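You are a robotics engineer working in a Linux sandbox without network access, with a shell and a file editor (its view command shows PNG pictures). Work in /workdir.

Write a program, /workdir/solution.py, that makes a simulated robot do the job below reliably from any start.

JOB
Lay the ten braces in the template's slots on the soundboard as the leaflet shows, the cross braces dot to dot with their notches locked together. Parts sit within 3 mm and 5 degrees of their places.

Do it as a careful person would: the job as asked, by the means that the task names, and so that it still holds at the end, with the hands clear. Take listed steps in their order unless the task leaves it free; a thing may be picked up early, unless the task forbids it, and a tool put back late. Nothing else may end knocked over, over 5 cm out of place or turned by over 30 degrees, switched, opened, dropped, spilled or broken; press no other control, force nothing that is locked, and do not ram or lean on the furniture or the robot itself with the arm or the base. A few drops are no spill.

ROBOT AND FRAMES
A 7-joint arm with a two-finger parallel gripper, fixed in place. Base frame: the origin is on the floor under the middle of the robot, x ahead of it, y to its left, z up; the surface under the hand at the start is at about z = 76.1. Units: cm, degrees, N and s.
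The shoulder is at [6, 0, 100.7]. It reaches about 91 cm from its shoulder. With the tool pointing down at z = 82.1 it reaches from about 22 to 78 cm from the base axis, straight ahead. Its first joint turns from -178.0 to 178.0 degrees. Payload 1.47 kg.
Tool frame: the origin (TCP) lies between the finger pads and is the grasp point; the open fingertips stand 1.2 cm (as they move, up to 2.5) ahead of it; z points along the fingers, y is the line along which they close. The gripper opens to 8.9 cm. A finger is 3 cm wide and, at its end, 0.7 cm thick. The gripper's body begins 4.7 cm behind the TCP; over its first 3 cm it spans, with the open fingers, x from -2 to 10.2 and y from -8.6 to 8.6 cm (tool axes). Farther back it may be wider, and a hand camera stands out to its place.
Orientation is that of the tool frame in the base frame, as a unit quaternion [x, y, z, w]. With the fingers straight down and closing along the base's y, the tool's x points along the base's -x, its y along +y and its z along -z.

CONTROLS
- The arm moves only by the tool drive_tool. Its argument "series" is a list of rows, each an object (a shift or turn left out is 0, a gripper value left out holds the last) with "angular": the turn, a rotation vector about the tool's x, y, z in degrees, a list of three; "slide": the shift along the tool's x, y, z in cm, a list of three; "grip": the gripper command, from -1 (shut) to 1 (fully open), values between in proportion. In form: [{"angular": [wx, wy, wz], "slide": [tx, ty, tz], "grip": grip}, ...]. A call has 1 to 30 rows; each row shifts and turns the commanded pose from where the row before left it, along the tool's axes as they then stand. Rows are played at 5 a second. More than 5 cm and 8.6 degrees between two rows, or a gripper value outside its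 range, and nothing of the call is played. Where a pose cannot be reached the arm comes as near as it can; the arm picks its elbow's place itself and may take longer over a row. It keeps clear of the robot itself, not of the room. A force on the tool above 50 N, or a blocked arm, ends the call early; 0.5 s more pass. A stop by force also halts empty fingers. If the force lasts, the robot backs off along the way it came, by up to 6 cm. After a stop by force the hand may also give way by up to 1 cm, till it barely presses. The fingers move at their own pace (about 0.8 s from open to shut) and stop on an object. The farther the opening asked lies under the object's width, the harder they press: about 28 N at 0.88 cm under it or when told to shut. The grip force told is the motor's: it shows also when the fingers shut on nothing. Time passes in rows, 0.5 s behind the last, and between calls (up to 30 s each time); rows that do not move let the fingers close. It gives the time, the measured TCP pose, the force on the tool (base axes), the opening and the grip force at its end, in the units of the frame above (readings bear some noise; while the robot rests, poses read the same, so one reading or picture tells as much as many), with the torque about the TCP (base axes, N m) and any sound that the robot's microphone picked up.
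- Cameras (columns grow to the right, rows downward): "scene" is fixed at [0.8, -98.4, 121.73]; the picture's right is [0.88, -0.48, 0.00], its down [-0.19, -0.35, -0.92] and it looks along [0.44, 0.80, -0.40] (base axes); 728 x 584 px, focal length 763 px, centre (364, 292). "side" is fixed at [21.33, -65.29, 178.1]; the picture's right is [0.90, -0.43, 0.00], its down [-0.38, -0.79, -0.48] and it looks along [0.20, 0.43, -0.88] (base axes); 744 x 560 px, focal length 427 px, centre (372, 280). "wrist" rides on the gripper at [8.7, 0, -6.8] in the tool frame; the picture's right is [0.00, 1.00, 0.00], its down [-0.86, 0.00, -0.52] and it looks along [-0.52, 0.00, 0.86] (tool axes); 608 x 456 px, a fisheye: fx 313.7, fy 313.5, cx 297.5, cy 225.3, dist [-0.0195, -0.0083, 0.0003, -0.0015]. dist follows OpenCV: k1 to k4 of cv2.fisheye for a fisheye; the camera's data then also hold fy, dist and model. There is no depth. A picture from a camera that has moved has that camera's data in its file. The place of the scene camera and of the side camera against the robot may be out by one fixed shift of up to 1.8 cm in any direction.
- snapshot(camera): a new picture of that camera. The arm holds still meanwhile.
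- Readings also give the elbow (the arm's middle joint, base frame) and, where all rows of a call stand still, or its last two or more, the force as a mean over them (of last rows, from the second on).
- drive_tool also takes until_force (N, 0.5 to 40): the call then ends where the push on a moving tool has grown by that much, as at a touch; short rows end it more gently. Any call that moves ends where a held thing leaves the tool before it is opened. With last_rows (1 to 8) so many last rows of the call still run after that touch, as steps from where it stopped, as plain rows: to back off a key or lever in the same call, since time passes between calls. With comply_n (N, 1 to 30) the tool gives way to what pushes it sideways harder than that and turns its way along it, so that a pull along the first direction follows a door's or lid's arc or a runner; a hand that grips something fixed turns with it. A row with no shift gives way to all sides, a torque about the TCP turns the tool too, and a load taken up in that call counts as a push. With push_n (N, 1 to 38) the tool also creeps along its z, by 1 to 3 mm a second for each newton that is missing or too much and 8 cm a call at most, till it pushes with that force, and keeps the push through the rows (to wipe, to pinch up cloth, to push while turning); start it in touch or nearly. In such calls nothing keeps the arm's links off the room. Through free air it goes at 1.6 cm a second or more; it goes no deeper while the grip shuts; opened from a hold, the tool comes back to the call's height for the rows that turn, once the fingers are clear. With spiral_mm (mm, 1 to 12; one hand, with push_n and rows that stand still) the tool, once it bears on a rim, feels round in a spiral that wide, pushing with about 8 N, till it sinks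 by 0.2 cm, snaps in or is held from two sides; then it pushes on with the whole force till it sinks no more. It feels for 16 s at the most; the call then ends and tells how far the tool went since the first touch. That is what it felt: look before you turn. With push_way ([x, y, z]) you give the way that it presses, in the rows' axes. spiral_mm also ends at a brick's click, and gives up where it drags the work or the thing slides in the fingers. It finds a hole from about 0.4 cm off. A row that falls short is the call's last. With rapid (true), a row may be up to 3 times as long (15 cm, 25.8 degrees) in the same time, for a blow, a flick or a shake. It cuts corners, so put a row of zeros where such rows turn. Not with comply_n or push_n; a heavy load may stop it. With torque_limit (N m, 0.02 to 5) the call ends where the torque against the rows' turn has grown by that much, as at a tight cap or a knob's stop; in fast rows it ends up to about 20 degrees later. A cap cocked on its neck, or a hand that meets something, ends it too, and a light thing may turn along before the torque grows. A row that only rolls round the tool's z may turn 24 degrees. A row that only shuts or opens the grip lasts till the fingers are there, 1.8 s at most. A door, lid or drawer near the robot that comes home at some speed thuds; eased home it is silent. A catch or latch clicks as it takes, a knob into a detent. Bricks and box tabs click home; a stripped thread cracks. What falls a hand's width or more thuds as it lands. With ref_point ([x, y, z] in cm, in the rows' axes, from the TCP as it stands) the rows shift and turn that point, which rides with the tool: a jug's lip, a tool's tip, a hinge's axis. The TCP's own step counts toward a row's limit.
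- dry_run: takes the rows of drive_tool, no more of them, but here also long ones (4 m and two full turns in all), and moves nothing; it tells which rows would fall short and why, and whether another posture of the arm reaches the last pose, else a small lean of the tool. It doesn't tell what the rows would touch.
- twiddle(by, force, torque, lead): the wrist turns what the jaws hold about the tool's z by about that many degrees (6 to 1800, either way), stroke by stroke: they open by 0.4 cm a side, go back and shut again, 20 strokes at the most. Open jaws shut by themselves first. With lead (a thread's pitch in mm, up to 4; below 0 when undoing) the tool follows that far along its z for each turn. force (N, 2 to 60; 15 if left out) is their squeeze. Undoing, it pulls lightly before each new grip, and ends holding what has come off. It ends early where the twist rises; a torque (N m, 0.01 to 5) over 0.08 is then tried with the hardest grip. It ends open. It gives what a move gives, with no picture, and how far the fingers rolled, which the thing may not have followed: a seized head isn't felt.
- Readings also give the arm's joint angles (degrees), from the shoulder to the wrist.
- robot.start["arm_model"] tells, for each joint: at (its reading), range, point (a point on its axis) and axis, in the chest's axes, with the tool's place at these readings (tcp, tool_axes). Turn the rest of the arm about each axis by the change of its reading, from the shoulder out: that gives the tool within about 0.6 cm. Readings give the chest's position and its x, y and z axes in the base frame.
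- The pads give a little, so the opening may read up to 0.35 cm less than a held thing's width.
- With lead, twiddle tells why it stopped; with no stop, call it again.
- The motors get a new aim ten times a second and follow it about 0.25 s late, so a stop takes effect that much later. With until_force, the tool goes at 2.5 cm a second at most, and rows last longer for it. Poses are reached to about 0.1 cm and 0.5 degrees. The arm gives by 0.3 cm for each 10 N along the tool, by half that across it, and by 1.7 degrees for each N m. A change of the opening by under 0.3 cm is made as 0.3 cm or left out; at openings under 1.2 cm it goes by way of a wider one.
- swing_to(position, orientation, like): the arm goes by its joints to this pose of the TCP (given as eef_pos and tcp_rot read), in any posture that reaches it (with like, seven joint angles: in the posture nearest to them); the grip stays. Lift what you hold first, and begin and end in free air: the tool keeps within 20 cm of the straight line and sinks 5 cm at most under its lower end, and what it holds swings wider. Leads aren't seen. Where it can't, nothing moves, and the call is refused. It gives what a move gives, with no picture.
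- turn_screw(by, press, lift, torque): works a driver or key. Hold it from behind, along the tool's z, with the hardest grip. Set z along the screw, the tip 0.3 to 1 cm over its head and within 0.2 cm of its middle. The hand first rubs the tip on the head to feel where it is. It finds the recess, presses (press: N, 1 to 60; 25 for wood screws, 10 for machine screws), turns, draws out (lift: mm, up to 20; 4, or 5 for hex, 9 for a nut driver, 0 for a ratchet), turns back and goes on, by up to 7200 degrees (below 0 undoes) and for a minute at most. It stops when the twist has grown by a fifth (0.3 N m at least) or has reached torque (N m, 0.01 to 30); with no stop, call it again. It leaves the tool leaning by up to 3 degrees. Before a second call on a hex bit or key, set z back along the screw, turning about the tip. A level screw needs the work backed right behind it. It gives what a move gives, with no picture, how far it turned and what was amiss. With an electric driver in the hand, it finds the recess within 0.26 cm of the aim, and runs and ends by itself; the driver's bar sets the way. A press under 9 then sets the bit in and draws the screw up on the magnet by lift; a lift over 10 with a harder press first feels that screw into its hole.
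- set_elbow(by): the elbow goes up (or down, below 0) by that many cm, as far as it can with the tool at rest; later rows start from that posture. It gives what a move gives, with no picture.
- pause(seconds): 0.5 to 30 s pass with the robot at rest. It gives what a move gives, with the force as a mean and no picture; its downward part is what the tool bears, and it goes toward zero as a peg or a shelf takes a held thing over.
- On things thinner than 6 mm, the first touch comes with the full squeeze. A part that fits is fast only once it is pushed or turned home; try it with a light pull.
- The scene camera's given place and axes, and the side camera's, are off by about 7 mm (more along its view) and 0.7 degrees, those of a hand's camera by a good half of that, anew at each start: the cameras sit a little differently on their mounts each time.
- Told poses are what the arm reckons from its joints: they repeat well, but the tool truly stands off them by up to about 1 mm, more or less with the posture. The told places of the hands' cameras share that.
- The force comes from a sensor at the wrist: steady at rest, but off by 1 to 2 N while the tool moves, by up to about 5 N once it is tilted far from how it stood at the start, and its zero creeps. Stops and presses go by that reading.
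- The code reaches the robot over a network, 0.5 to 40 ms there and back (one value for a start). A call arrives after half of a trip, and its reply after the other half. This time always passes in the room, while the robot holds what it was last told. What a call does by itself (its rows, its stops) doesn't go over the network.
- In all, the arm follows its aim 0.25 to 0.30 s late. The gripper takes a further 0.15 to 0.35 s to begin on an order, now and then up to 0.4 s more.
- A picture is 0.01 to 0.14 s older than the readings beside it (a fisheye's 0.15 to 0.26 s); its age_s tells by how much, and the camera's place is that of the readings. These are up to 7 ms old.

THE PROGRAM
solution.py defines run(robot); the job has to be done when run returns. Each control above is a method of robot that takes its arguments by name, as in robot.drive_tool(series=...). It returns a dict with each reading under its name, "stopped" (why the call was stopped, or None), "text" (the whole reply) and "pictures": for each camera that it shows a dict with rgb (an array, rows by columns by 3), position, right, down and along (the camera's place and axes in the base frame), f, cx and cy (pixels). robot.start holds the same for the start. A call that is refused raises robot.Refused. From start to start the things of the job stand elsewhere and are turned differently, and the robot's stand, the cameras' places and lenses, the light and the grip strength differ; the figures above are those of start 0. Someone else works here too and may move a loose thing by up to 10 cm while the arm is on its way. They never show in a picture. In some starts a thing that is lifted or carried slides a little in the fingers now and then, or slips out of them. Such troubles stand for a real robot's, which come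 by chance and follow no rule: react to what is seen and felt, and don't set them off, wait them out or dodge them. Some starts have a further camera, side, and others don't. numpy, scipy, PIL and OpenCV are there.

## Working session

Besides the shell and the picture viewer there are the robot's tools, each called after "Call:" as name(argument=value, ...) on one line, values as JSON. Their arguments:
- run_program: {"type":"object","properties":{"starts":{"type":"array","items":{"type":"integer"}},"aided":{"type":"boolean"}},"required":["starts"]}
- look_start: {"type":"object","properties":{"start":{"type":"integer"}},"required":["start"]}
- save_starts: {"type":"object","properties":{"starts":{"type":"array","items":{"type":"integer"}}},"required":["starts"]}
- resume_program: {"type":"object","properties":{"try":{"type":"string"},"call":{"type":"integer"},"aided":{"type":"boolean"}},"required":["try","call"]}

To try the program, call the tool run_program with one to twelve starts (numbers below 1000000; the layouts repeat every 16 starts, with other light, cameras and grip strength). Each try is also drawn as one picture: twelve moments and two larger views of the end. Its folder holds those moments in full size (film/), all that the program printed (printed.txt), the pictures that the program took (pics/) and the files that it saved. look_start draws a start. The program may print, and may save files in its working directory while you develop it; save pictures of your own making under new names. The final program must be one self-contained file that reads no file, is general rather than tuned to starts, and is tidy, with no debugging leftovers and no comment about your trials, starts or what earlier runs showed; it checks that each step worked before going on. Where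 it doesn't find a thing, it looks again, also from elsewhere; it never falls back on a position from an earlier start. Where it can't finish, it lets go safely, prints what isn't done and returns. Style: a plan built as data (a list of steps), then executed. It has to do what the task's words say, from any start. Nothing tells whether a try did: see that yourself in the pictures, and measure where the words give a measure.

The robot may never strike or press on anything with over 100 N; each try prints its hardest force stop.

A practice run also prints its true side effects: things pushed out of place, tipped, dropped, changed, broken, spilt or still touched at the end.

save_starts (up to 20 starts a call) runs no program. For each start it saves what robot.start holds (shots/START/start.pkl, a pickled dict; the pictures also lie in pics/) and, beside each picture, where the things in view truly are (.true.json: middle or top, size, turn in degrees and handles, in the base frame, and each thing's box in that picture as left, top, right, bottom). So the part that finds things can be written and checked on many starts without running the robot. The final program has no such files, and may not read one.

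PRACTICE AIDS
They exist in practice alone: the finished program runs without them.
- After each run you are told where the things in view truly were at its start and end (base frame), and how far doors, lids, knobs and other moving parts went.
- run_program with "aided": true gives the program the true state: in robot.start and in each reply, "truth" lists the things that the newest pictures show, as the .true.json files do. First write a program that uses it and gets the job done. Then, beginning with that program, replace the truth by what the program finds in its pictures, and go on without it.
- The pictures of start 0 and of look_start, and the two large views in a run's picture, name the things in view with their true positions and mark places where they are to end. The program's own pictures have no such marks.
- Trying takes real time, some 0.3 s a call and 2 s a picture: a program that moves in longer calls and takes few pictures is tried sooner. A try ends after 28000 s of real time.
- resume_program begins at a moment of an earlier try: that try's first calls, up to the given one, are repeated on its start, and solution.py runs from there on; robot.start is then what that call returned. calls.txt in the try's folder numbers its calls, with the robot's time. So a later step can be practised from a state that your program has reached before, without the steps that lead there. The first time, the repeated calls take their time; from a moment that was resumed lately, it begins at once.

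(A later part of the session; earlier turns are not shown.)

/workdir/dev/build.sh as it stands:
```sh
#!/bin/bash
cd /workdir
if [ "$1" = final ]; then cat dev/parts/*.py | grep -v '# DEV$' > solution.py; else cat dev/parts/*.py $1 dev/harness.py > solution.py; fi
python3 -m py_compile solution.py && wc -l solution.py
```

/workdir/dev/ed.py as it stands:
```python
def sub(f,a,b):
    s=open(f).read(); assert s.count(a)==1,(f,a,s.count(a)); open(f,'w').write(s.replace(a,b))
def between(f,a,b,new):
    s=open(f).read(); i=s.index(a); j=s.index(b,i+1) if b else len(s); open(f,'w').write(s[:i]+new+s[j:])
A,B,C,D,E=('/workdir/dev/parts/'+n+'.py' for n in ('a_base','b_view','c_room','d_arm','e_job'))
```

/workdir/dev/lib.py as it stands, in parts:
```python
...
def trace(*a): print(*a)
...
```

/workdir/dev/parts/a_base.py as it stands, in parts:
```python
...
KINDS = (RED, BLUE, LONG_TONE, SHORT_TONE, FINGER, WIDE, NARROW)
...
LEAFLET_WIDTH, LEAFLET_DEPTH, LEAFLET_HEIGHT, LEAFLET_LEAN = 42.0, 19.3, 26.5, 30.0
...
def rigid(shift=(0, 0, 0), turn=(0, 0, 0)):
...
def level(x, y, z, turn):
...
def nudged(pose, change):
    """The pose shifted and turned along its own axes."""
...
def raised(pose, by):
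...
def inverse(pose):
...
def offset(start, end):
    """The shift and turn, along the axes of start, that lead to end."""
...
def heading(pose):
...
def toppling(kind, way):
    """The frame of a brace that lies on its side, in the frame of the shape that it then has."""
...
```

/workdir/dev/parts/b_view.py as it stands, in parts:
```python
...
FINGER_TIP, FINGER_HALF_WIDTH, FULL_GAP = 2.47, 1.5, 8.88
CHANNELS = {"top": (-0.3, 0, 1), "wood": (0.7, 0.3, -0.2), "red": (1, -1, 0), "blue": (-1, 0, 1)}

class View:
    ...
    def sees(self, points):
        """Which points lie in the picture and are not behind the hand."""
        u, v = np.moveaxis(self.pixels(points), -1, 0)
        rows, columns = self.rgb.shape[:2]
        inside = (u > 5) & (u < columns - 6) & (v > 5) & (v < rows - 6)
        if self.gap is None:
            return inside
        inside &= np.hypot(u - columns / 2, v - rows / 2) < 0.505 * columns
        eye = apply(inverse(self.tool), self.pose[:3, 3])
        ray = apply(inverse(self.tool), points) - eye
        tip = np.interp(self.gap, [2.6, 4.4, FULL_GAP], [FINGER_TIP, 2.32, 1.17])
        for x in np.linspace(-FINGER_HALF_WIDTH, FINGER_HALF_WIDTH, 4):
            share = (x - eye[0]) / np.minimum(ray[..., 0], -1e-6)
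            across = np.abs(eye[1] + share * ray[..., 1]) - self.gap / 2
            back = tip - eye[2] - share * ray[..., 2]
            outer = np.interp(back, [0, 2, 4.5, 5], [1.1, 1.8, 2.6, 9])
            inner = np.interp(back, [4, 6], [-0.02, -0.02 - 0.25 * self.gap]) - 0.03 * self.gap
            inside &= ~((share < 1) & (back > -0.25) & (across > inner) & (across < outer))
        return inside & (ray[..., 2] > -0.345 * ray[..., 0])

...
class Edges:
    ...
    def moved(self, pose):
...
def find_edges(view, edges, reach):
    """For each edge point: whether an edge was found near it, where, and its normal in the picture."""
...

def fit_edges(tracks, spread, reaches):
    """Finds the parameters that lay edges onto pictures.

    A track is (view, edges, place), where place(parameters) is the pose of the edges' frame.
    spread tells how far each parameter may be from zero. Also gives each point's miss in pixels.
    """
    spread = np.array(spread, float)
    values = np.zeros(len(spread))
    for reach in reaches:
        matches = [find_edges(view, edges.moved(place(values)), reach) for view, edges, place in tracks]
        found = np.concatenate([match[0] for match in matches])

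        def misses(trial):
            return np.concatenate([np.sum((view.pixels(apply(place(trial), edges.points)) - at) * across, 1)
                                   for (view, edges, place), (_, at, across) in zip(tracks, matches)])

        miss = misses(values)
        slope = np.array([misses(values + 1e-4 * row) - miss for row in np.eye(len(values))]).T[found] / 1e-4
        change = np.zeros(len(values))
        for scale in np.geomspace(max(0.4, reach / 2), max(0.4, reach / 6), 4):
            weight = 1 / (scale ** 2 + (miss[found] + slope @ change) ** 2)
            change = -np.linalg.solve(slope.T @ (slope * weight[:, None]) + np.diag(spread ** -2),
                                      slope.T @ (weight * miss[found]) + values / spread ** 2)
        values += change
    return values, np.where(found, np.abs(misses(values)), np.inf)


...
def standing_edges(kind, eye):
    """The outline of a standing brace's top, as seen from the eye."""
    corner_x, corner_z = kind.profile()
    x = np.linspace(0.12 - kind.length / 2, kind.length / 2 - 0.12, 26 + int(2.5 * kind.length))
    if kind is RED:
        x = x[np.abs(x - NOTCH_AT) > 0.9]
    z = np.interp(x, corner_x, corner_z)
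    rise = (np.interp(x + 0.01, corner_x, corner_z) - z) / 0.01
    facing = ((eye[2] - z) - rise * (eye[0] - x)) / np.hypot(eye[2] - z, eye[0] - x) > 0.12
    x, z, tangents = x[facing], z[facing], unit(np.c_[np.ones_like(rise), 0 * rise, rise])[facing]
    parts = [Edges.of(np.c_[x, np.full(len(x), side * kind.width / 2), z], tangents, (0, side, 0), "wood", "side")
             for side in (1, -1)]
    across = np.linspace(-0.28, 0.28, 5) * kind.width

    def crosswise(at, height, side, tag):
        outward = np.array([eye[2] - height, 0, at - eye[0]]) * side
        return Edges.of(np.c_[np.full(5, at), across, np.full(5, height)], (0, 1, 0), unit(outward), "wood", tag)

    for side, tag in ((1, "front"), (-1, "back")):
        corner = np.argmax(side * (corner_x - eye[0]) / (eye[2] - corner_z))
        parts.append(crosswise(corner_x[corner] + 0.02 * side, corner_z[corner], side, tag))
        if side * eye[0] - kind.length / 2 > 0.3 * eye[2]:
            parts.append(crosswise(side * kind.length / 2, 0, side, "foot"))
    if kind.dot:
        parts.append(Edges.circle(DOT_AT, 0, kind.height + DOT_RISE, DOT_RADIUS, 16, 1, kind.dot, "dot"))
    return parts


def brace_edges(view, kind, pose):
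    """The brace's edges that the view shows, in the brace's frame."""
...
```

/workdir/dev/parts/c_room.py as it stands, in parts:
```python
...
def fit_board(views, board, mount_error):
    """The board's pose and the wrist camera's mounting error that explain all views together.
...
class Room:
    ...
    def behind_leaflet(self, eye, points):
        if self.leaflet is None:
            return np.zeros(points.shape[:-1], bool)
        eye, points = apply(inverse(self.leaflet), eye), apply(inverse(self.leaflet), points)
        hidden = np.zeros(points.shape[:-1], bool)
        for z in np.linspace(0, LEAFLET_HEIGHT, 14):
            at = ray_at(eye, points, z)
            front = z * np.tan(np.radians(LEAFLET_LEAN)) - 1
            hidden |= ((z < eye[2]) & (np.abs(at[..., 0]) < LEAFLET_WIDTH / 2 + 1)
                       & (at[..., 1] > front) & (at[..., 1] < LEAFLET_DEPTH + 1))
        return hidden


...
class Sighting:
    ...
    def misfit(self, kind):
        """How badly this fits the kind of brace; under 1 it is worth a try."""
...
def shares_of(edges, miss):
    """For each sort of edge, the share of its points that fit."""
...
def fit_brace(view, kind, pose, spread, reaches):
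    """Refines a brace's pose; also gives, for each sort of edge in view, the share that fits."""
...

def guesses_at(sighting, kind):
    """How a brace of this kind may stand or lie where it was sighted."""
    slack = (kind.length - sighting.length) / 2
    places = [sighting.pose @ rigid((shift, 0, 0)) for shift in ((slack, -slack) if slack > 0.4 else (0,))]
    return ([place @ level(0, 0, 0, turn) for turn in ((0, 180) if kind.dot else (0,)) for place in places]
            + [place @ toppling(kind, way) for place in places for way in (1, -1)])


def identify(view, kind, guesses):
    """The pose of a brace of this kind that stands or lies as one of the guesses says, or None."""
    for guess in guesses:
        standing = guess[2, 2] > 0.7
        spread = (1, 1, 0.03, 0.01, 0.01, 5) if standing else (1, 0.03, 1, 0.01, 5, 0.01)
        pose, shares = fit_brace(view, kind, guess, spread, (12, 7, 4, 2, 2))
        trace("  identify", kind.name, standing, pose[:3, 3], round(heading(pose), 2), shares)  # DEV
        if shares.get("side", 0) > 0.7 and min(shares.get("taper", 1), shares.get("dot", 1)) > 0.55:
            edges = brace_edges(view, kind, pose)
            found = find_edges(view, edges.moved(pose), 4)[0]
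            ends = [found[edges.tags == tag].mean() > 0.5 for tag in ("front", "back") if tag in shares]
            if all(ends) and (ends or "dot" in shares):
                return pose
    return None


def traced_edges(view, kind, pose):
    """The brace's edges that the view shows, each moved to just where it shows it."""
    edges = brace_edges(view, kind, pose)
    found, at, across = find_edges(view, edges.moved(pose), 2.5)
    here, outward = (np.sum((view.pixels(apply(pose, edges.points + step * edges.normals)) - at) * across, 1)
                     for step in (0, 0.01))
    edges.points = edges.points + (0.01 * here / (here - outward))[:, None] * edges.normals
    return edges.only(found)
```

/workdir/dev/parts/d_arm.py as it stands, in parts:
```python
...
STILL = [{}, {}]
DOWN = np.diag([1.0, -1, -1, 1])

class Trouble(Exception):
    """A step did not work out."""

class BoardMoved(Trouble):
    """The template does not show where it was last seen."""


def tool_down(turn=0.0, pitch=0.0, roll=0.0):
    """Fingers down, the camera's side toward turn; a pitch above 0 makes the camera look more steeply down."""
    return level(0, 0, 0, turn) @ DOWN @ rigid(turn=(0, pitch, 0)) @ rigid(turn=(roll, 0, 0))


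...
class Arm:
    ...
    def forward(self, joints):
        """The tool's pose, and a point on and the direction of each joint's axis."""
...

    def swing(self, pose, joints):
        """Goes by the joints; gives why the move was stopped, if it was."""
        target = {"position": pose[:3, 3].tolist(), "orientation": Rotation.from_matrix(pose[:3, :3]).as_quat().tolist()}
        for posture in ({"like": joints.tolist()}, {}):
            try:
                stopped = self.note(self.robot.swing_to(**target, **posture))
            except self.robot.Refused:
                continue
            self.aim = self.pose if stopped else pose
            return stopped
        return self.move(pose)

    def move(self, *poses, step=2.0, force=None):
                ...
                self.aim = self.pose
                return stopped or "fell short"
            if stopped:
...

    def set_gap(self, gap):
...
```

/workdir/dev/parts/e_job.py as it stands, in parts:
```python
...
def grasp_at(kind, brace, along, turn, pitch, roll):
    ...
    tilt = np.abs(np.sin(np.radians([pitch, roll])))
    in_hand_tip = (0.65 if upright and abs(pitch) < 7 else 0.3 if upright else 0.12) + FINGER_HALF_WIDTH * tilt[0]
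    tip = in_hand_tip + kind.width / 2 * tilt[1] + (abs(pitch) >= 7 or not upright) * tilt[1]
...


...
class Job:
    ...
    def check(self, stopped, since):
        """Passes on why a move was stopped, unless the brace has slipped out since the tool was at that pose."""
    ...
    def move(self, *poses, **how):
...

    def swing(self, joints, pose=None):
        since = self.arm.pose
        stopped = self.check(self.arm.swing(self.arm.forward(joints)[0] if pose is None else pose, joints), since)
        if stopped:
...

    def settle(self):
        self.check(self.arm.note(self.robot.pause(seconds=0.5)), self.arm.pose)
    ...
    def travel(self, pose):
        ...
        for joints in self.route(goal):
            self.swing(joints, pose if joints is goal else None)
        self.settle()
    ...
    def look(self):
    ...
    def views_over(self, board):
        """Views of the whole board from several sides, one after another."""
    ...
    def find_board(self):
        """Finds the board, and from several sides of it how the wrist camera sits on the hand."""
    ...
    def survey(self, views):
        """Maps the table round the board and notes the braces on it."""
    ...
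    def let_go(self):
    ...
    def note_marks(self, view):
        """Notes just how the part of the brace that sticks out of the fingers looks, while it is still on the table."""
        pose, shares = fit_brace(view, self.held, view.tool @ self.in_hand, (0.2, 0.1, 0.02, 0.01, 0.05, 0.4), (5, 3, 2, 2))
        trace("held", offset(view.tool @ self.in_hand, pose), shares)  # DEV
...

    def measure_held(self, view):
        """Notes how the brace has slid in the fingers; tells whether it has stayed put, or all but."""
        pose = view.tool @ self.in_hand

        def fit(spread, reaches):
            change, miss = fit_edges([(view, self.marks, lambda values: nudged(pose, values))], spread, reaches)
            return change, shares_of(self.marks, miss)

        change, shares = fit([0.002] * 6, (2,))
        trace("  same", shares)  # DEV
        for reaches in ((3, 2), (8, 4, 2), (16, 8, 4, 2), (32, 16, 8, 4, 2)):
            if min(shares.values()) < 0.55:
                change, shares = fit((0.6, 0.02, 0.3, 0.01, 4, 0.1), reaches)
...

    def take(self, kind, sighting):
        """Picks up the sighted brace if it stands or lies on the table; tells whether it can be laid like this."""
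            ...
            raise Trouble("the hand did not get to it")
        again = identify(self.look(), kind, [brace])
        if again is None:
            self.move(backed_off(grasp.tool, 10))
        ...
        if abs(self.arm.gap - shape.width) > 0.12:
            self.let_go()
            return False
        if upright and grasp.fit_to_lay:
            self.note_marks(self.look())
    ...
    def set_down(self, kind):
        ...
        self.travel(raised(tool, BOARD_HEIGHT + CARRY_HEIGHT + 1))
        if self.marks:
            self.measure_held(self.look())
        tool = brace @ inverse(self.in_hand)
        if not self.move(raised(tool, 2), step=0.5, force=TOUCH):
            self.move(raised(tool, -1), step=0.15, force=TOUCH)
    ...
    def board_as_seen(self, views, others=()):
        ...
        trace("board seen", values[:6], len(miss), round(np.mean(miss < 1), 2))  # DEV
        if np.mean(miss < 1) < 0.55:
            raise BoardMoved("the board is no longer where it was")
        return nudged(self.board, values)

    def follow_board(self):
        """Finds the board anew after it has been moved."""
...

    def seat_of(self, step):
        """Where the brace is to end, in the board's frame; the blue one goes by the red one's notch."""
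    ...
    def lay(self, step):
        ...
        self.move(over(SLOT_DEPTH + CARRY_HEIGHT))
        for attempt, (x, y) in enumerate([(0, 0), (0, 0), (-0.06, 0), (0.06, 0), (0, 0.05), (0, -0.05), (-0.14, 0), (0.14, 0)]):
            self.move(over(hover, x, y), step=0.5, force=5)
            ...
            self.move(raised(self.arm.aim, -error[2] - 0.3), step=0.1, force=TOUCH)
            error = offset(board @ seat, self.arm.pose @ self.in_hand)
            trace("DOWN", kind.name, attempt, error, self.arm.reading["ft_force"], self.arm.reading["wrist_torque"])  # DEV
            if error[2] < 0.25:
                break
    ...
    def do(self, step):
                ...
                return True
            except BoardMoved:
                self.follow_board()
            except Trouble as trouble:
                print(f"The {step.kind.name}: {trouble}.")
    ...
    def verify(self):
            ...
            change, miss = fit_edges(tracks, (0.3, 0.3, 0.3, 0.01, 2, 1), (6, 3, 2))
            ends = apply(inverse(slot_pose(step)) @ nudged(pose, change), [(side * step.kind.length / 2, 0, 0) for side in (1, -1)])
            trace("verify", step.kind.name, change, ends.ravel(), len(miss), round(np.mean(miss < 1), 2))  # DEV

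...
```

View /tmp/a.png

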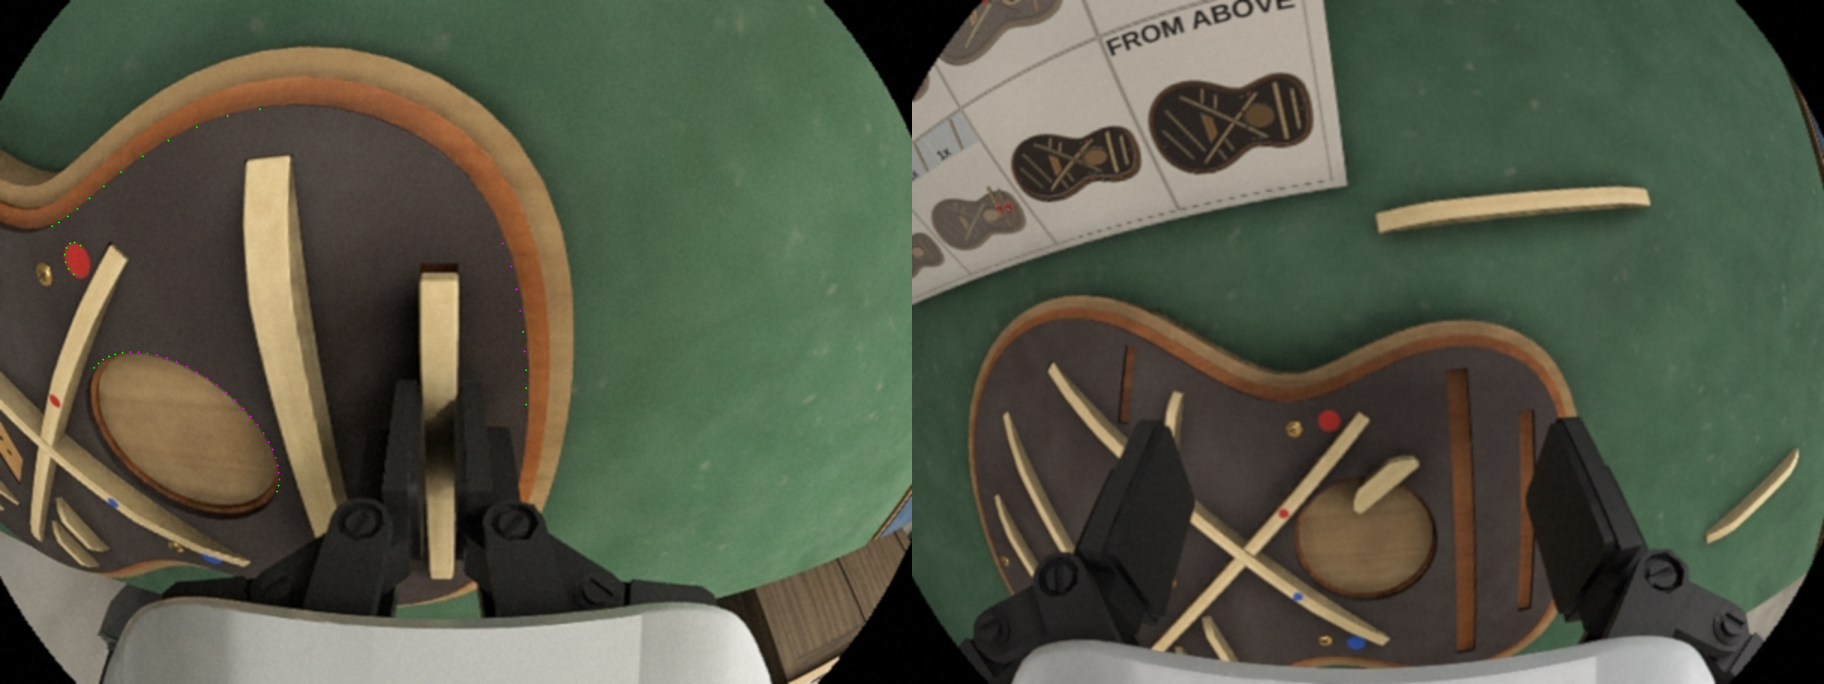

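```bash
cd /workdir; python3 - <<'EOF'
exec(open('/workdir/dev/ed.py').read())
sub(B,'''        return inside & (ray[..., 2] > -0.345 * ray[..., 0])''','''        body_x, body_z = BODY_EDGE
        return inside & (ray[..., 2] * (eye[0] - body_x) > ray[..., 0] * (eye[2] - body_z))''')
sub(B,'CHANNELS = {','BODY_EDGE = (2.7, -4.55)\nCHANNELS = {')
sub(B,'''             for side in (1, -1)]
    across = np.linspace(-0.28''','''             for side in (1, -1) if (side * eye[1] - kind.width / 2) / eye[2] < 0.03]
    across = np.linspace(-0.28''')
sub(B,'''"""The outline of a standing brace's top, as seen from the eye."""''','''"""The outline of a standing brace's top as seen from the eye, less a side whose wall shows."""''')
sub(C,'''            hidden |= ((z < eye[2]) & (np.abs(at[..., 0]) < LEAFLET_WIDTH / 2 + 1)
                       & (at[..., 1] > front) & (at[..., 1] < LEAFLET_DEPTH + 1))''','''            hidden |= ((z < eye[2]) & (np.abs(at[..., 0]) < LEAFLET_WIDTH / 2 + 1 + 0.08 * z)
                       & (at[..., 1] > front) & (at[..., 1] < LEAFLET_DEPTH + 1))''')
between(C,'def guesses_at','def traced_edges','''def guesses_at(sighting, kind):
    """How a brace of this kind may lie or stand where it was sighted."""
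    slack = (kind.length - sighting.length) / 2
    places = [sighting.pose @ rigid((shift, 0, 0)) for shift in ((slack, -slack) if slack > 0.4 else (0,))]
    return ([place @ toppling(kind, way) for place in places for way in (1, -1)]
            + [place @ level(0, 0, 0, turn) for turn in ((0, 180) if kind.dot else (0,)) for place in places])


def fit_on_table(view, kind, guess):
    """Shifts and turns a standing or lying brace on the table till it fits the view."""
    spread = (1, 1, FIXED, FIXED, FIXED, 5) if guess[2, 2] > 0.7 else (1, FIXED, 1, FIXED, 5, FIXED)
    pose, shares = fit_brace(view, kind, guess, spread, (12, 7, 4, 2, 2))
    if guess[2, 2] > 0.7 or shares.get("taper", 0) > 0.3: trace("  identify", kind.name, guess[2, 2] > 0.7, pose[:3, 3], round(heading(pose), 2), shares)  # DEV
    return pose, shares


def identify(view, kind, guesses):
    """The pose of a brace of this kind that stands or lies as one of the guesses says, or None."""
    for guess in guesses:
        pose, shares = fit_on_table(view, kind, guess)
        shape_fits = shares.get("dot", 1) if guess[2, 2] > 0.7 else shares.get("taper", 0)
        if shares["side"] > 0.7 and shape_fits > 0.55:
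            edges = brace_edges(view, kind, pose)
            found = find_edges(view, edges.moved(pose), 4)[0]
            ends = [max(shares[tag], found[edges.tags == tag].mean()) > 0.5 for tag in ("front", "back") if tag in shares]
            if all(ends) and (ends or "dot" in shares):
                return pose
    return None


''')
sub(B,'def fit_edges(','FIXED = 0.002\n\n\ndef fit_edges(')
sub(E,'(0.65 if upright and','(0.75 if upright and')
sub(E,'(0.2, 0.1, 0.02, 0.01, 0.05, 0.4), (5, 3, 2, 2))','(0.2, 0.1, FIXED, FIXED, FIXED, 0.4), (5, 3, 2, 2))')
between(E,'    def measure_held','    def take(','''    def measure_held(self, view):
        """Notes any small slide of the brace in the fingers; tells whether there was no larger one."""
        pose = view.tool @ self.in_hand
        for spread, reaches in (([FIXED] * 6, (2,)), ((0.3, 0.02, FIXED, FIXED, FIXED, 0.1), (6, 3, 2))):
            change, miss = fit_edges([(view, self.marks, lambda values: nudged(pose, values))], spread, reaches)
            trace("  same" if len(reaches) == 1 else "  slid", change, shares_of(self.marks, miss))  # DEV
            if min(shares_of(self.marks, miss).values()) > 0.5:
                self.in_hand = nudged(self.in_hand, change)
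                return abs(change[0]) < 0.15
        return False

''')
sub(E,'''        again = identify(self.look(), kind, [brace])
        if again is None:''','''        again, shares = fit_on_table(self.look(), kind, brace)
        if shares["side"] < 0.6:''')
sub(E,'''            self.let_go()
            return False
        if upright and grasp''','''            sighting.kind = next((other for other in KINDS if sighting.misfit(other) < 1
                                  and abs(self.arm.gap - other.width) < 0.1), None)
            self.let_go()
            return False
        if upright and grasp''')
sub(E,'''        if self.marks:
            self.measure_held(self.look())
        tool = brace @ inverse(self.in_hand)
''','')
sub(E,'''(0, -0.05), (-0.14, 0), (0.14, 0)]):''','''(0, -0.05)]):''')
sub(E,'''            error = offset(board @ seat, self.arm.pose @ self.in_hand)
''','''            error = offset(self.board @ seat, self.arm.pose @ self.in_hand)
''')
sub(E,'''            trace("DOWN", kind.name, attempt, error,''','''            trace("DOWN", kind.name, attempt, offset(board @ seat, self.arm.pose @ self.in_hand) * (1, 1, 0, 1, 1, 1) + error * (0, 0, 1, 0, 0, 0),''')
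sub(E,'error[2] < 0.25','error[2] < 0.15')
sub(E,'''    def settle(self):''','''    def carry(self, joints):
        """Goes the way of a swing, but gently."""
        count = 2 + int(np.abs(joints - self.arm.joints).max() / 6)
        stopped = self.move(*(self.arm.forward(stop)[0] for stop in np.linspace(self.arm.joints, joints, count)[1:]), step=2.4)
        if stopped == FELL_SHORT:
            trace("fell short", self.arm.joints, joints)  # DEV
            self.swing(joints)
        elif stopped:
            raise Trouble(f"the arm was stopped on its way: {stopped}")

    def settle(self):''')
sub(E,'''            self.swing(joints, pose if joints is goal else None)''','''            (self.carry if self.held else self.swing)(joints)''')
sub(E,'''    def swing(self, joints, pose=None):
        since = self.arm.pose
        stopped = self.check(self.arm.swing(self.arm.forward(joints)[0] if pose is None else pose, joints), since)''','''    def swing(self, joints):
        since = self.arm.pose
        stopped = self.check(self.arm.swing(joints), since)''')
sub(D,'''    def swing(self, pose, joints):
        """Goes by the joints; gives why the move was stopped, if it was."""
''','''    def swing(self, joints):
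        """Goes by the joints; gives why the move was stopped, if it was."""
        pose = self.forward(joints)[0]
''')
sub(D,'or "fell short"','or FELL_SHORT')
sub(D,'DOWN = np.diag','FELL_SHORT = "it fell short"\nDOWN = np.diag')
sub(E,'''        if np.mean(miss < 1) < 0.55:
            raise BoardMoved("the board is no longer where it was")
''','')
between(E,'    def follow_board','    def seat_of','')
sub(E,'''            except BoardMoved:
                self.follow_board()
''','')
between(D,'class BoardMoved','def tool_down','')
EOF
cat > dev/x_push.py <<'E'

def run(robot):
    job = Job(robot)
    job.survey(job.find_board())
    b = job.board
    job.arm.set_gap(0)
    tool = b @ level(-7.8, 0, 0, -heading(b)) @ DOWN @ rigid((0, 0, -FINGER_TIP))
    job.travel(raised(tool, 4))
    print("touch", job.move(raised(tool, -3), step=0.15, force=3), job.arm.pose[2, 3] - FINGER_TIP, b[2, 3])
    job.move(raised(job.arm.aim, 0.15))
    print(job.move(nudged(job.arm.aim, (0, 7, 0, 0, 0, 0)), step=0.2, force=30), offset(tool, job.arm.pose), job.arm.reading["ft_force"])
    job.move(nudged(job.arm.aim, (0, -2, 0, 0, 0, 0)))
    views = list(job.views_over(b))
    print(offset(b, fit_board(views, b, job.mount_error)[0]))
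E
dev/build.sh dev/x_push.py
```

```text
1626 solution.py
```

Call:
run_program(starts=[0], aided=true)

```text
start 0: the program ran to its end; ended at 77 s after 42 calls; force stops 0; side effects: none; picture: runs/016_start0/film.png
truly, at the start (base frame, cm): red-dotted cross brace middle [46.1, 29.1, 74.8], turned -7.0 degrees; blue-dotted cross brace middle [37.8, 22.1, 74.8], turned 10.0 degrees; long tone bar middle [45.5, 45.5, 74.7], turned 54.0 degrees; short tone bar middle [57.5, -46.6, 74.7], turned -170.0 degrees; wide transverse brace middle [35.1, -35.6, 74.8], turned -7.0 degrees; narrow transverse brace middle [70.9, -33.5, 74.7], turned 26.0 degrees; finger brace middle [40.3, -56.9, 74.7], turned 50.0 degrees; finger brace middle [25.9, -41.3, 74.7], turned 145.0 degrees; finger brace middle [39.9, -50.9, 74.7], turned 95.0 degrees; finger brace middle [30.3, -30.3, 74.7], turned -36.0 degrees; leaflet middle [75.8, 1.8, 87.3], turned -77.0 degrees
truly, at the end (base frame, cm): red-dotted cross brace middle [46.1, 29.1, 74.8], turned -7.0 degrees; blue-dotted cross brace middle [37.8, 22.1, 74.8], turned 10.0 degrees; long tone bar middle [45.5, 45.5, 74.7], turned 54.0 degrees; short tone bar middle [57.5, -46.6, 74.7], turned -170.0 degrees; wide transverse brace middle [35.1, -35.6, 74.8], turned -7.0 degrees; narrow transverse brace middle [70.9, -33.5, 74.7], turned 26.0 degrees; finger brace middle [40.3, -56.9, 74.7], turned 50.0 degrees; finger brace middle [25.9, -41.3, 74.7], turned 145.0 degrees; finger brace middle [39.9, -50.9, 74.7], turned 95.0 degrees; finger brace middle [30.3, -30.3, 74.7], turned -36.0 degrees; leaflet middle [75.8, 1.8, 87.3], turned -77.0 degrees
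touch stopped in row 4: the force on the tool changed by as much as was asked; the commanded pose now lies on the row's line, as far along as the tool got 76.1 76.51560145487903
stopped in row 28: the force on the tool changed by as much as was asked; the commanded pose now lies on the row's line, as far along as the tool got [-0.032  3.766  0.296  0.802 -0.344 -0.   ] [-0.4, 2.1, 0.4]
[-0.009 -0.014  0.028  0.     0.     0.111]
```

```bash
cd /workdir && ls dev dev/parts && wc -l dev/parts/* && cat dev/build.sh && cat dev/parts/a_base.py
```

```text
dev:
ba.pkl
ba.py
ba2.py
ba3.pkl
ba3.py
boards.pkl
build.sh
downs.py
ed.py
g.py
harness.py
lib.py
parts
rep.sh
tr.sh
x_common.py
x_push.py
x_tip.py

dev/parts:
a_base.py
b_view.py
c_room.py
d_arm.py
e_job.py
  164 dev/parts/a_base.py
  270 dev/parts/b_view.py
  335 dev/parts/c_room.py
  140 dev/parts/d_arm.py
  668 dev/parts/e_job.py
 1577 total
#!/bin/bash
cd /workdir
if [ "$1" = final ]; then cat dev/parts/*.py | grep -v '# DEV$' > solution.py; else cat dev/parts/*.py $1 dev/harness.py > solution.py; fi
python3 -m py_compile solution.py && wc -l solution.py
"""Lays the ten braces into the slots of the soundboard's template.

Lengths are in cm, angles in degrees, poses are 4 x 4 matrices. A brace's frame has its origin
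in the middle of its foot, x along it (toward the dot, if it has one) and z up. The board's frame
lies in the template's top, with x toward the tail and y toward the blue dot.
"""
from dataclasses import dataclass, replace
from itertools import product

import cv2
import numpy as np
from scipy.interpolate import CubicSpline
from scipy.ndimage import gaussian_filter1d
from scipy.spatial.transform import Rotation

# ---------------------------------------------------------------- the parts


@dataclass(frozen=True)
class Kind:
    """A brace's shape: a flat top between two tapers."""
    name: str
    length: float
    width: float
    height: float
    taper: float
    end_height: float
    dot: str = ""

    def profile(self):
        """The corners (x, z) of the top, from one end to the other."""
        share, rise = np.array([0, 0.435, 1]), np.array([0, 0.585, 1])
        x = self.length / 2 - self.taper * share
        z = self.end_height + (self.height - self.end_height) * rise
        return np.r_[-x, x[::-1]], np.r_[z, z[::-1]]

    def on_its_side(self):
        """The shape that the fingers meet when the brace lies on its side."""
        return replace(self, width=self.height, height=self.width, dot="")


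RED = Kind("red-dotted cross brace", 29.5, 0.8, 1.6, 6.0, 0.48, "red")
BLUE = Kind("blue-dotted cross brace", 29.5, 0.8, 1.6, 6.0, 0.48, "blue")
LONG_TONE = Kind("long tone bar", 19.05, 0.65, 1.4, 4.5, 0.45)
SHORT_TONE = Kind("short tone bar", 14.4, 0.65, 1.4, 3.45, 0.45)
FINGER = Kind("finger brace", 4.8, 0.65, 1.35, 1.2, 0.48)
WIDE = Kind("wide transverse brace", 20.4, 1.2, 1.7, 3.45, 0.51)
NARROW = Kind("narrow transverse brace", 14.4, 0.9, 1.5, 2.8, 0.5)
KINDS = (RED, BLUE, LONG_TONE, SHORT_TONE, FINGER, WIDE, NARROW)
NOTCH_AT, DOT_AT, DOT_RADIUS, DOT_RISE = 3.25, 7.49, 0.315, 0.05


@dataclass(frozen=True)
class Step:
    """One brace and its slot, given by its middle and direction in the board's frame."""
    kind: Kind
    x: float
    y: float
    turn: float


PLAN = [
    Step(RED, 1.942, 2.299, -135.0),
    Step(BLUE, 1.942, -2.299, 135.0),
    Step(LONG_TONE, 14.263, -0.600, -69.10),
    Step(SHORT_TONE, 18.016, 3.603, -66.68),
    Step(FINGER, 3.147, 8.034, -75.0),
    Step(FINGER, 6.194, 11.072, -75.0),
    Step(FINGER, 3.147, -8.034, 75.0),
    Step(FINGER, 6.194, -11.072, 75.0),
    Step(WIDE, -14.074, 0.0, 90.0),
    Step(NARROW, -18.274, 0.0, 90.0),
]

SLOT_DEPTH, SLOT_PLAY_ALONG, SLOT_PLAY_ACROSS = 0.5, 0.21, 0.11
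BOARD_HEIGHT, USUAL_TOP = 2.6, 76.6
SOUNDBOARD_RIM, BASE_RIM = 1.0, 1.8
HOLE = (-7.828, 0.0, 4.484)
BOARD_DOTS = {"red": (-6.468, -8.029, 0.615), "blue": (-6.468, 8.029, 0.615)}
BRIDGE_PLATE = np.array([[5.444, 2.961], [8.292, 5.619], [8.292, -5.619], [5.444, -2.961]])
OUTLINE = CubicSpline(np.linspace(0, np.pi, 37), [
    23.43, 23.46, 23.52, 23.54, 23.50, 23.35, 23.08, 22.70, 22.13, 21.35, 20.39, 19.23, 17.89,
    16.44, 14.97, 13.56, 12.40, 11.51, 10.82, 10.35, 10.06, 9.92, 9.96, 10.21, 10.75, 11.74,
    13.43, 15.74, 17.94, 19.57, 20.70, 21.27, 21.37, 21.26, 21.14, 21.06, 21.05], bc_type="clamped")
LEAFLET_WIDTH, LEAFLET_DEPTH, LEAFLET_HEIGHT, LEAFLET_LEAN = 42.0, 19.3, 26.5, 30.0

# ---------------------------------------------------------------- poses


def rigid(shift=(0, 0, 0), turn=(0, 0, 0)):
    pose = np.eye(4)
    pose[:3, :3] = cv2.Rodrigues(np.radians(np.array(turn, float)))[0]
    pose[:3, 3] = shift
    return pose


def level(x, y, z, turn):
    return rigid((x, y, z), (0, 0, turn))


def nudged(pose, change):
    """The pose shifted and turned along its own axes."""
    return pose @ rigid(change[:3], change[3:6])


def raised(pose, by):
    return rigid((0, 0, by)) @ pose


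def inverse(pose):
    return np.linalg.inv(pose)


def offset(start, end):
    """The shift and turn, along the axes of start, that lead to end."""
    step = inverse(start) @ end
    return np.r_[step[:3, 3], Rotation.from_matrix(step[:3, :3]).as_rotvec(degrees=True)]


def apply(pose, points):
    return np.asarray(points) @ pose[:3, :3].T + pose[:3, 3]


def heading(pose):
    return np.degrees(np.arctan2(pose[1, 0], pose[0, 0]))


def wrapped(angle):
    return (angle + 180) % 360 - 180


def direction(angle):
    return np.array([np.cos(np.radians(angle)), np.sin(np.radians(angle))])


def unit(vectors):
    return vectors / (np.linalg.norm(vectors, axis=-1, keepdims=True) + 1e-12)


def outline(grow=0.0, count=240):
    """Points round the template and their outward normals."""
    angle = np.linspace(-np.pi, np.pi, count, endpoint=False)
    radius, slope = OUTLINE(np.abs(angle))[:, None], (OUTLINE(np.abs(angle), 1) * np.sign(angle))[:, None]
    radial = np.c_[np.cos(angle), np.sin(angle)]
    normal = unit(radial * radius - radial[:, ::-1] * [-1, 1] * slope)
    return radial * radius + grow * normal, normal


def beyond_outline(points):
    """About how far points, given in the board's frame, lie outside the template's outline."""
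    angle = np.abs(np.arctan2(points[..., 1], points[..., 0]))
    radius = OUTLINE(angle)
    return (np.hypot(points[..., 0], points[..., 1]) - radius) * radius / np.hypot(radius, OUTLINE(angle, 1))


def toppling(kind, way):
    """The frame of a brace that lies on its side, in the frame of the shape that it then has."""
    return rigid((0, way * kind.height / 2, kind.width / 2), (90 * way, 0, 0))


def slot_pose(step):
    """The frame of the seated brace in the board's frame."""
    return level(step.x, step.y, -SLOT_DEPTH, step.turn)
```

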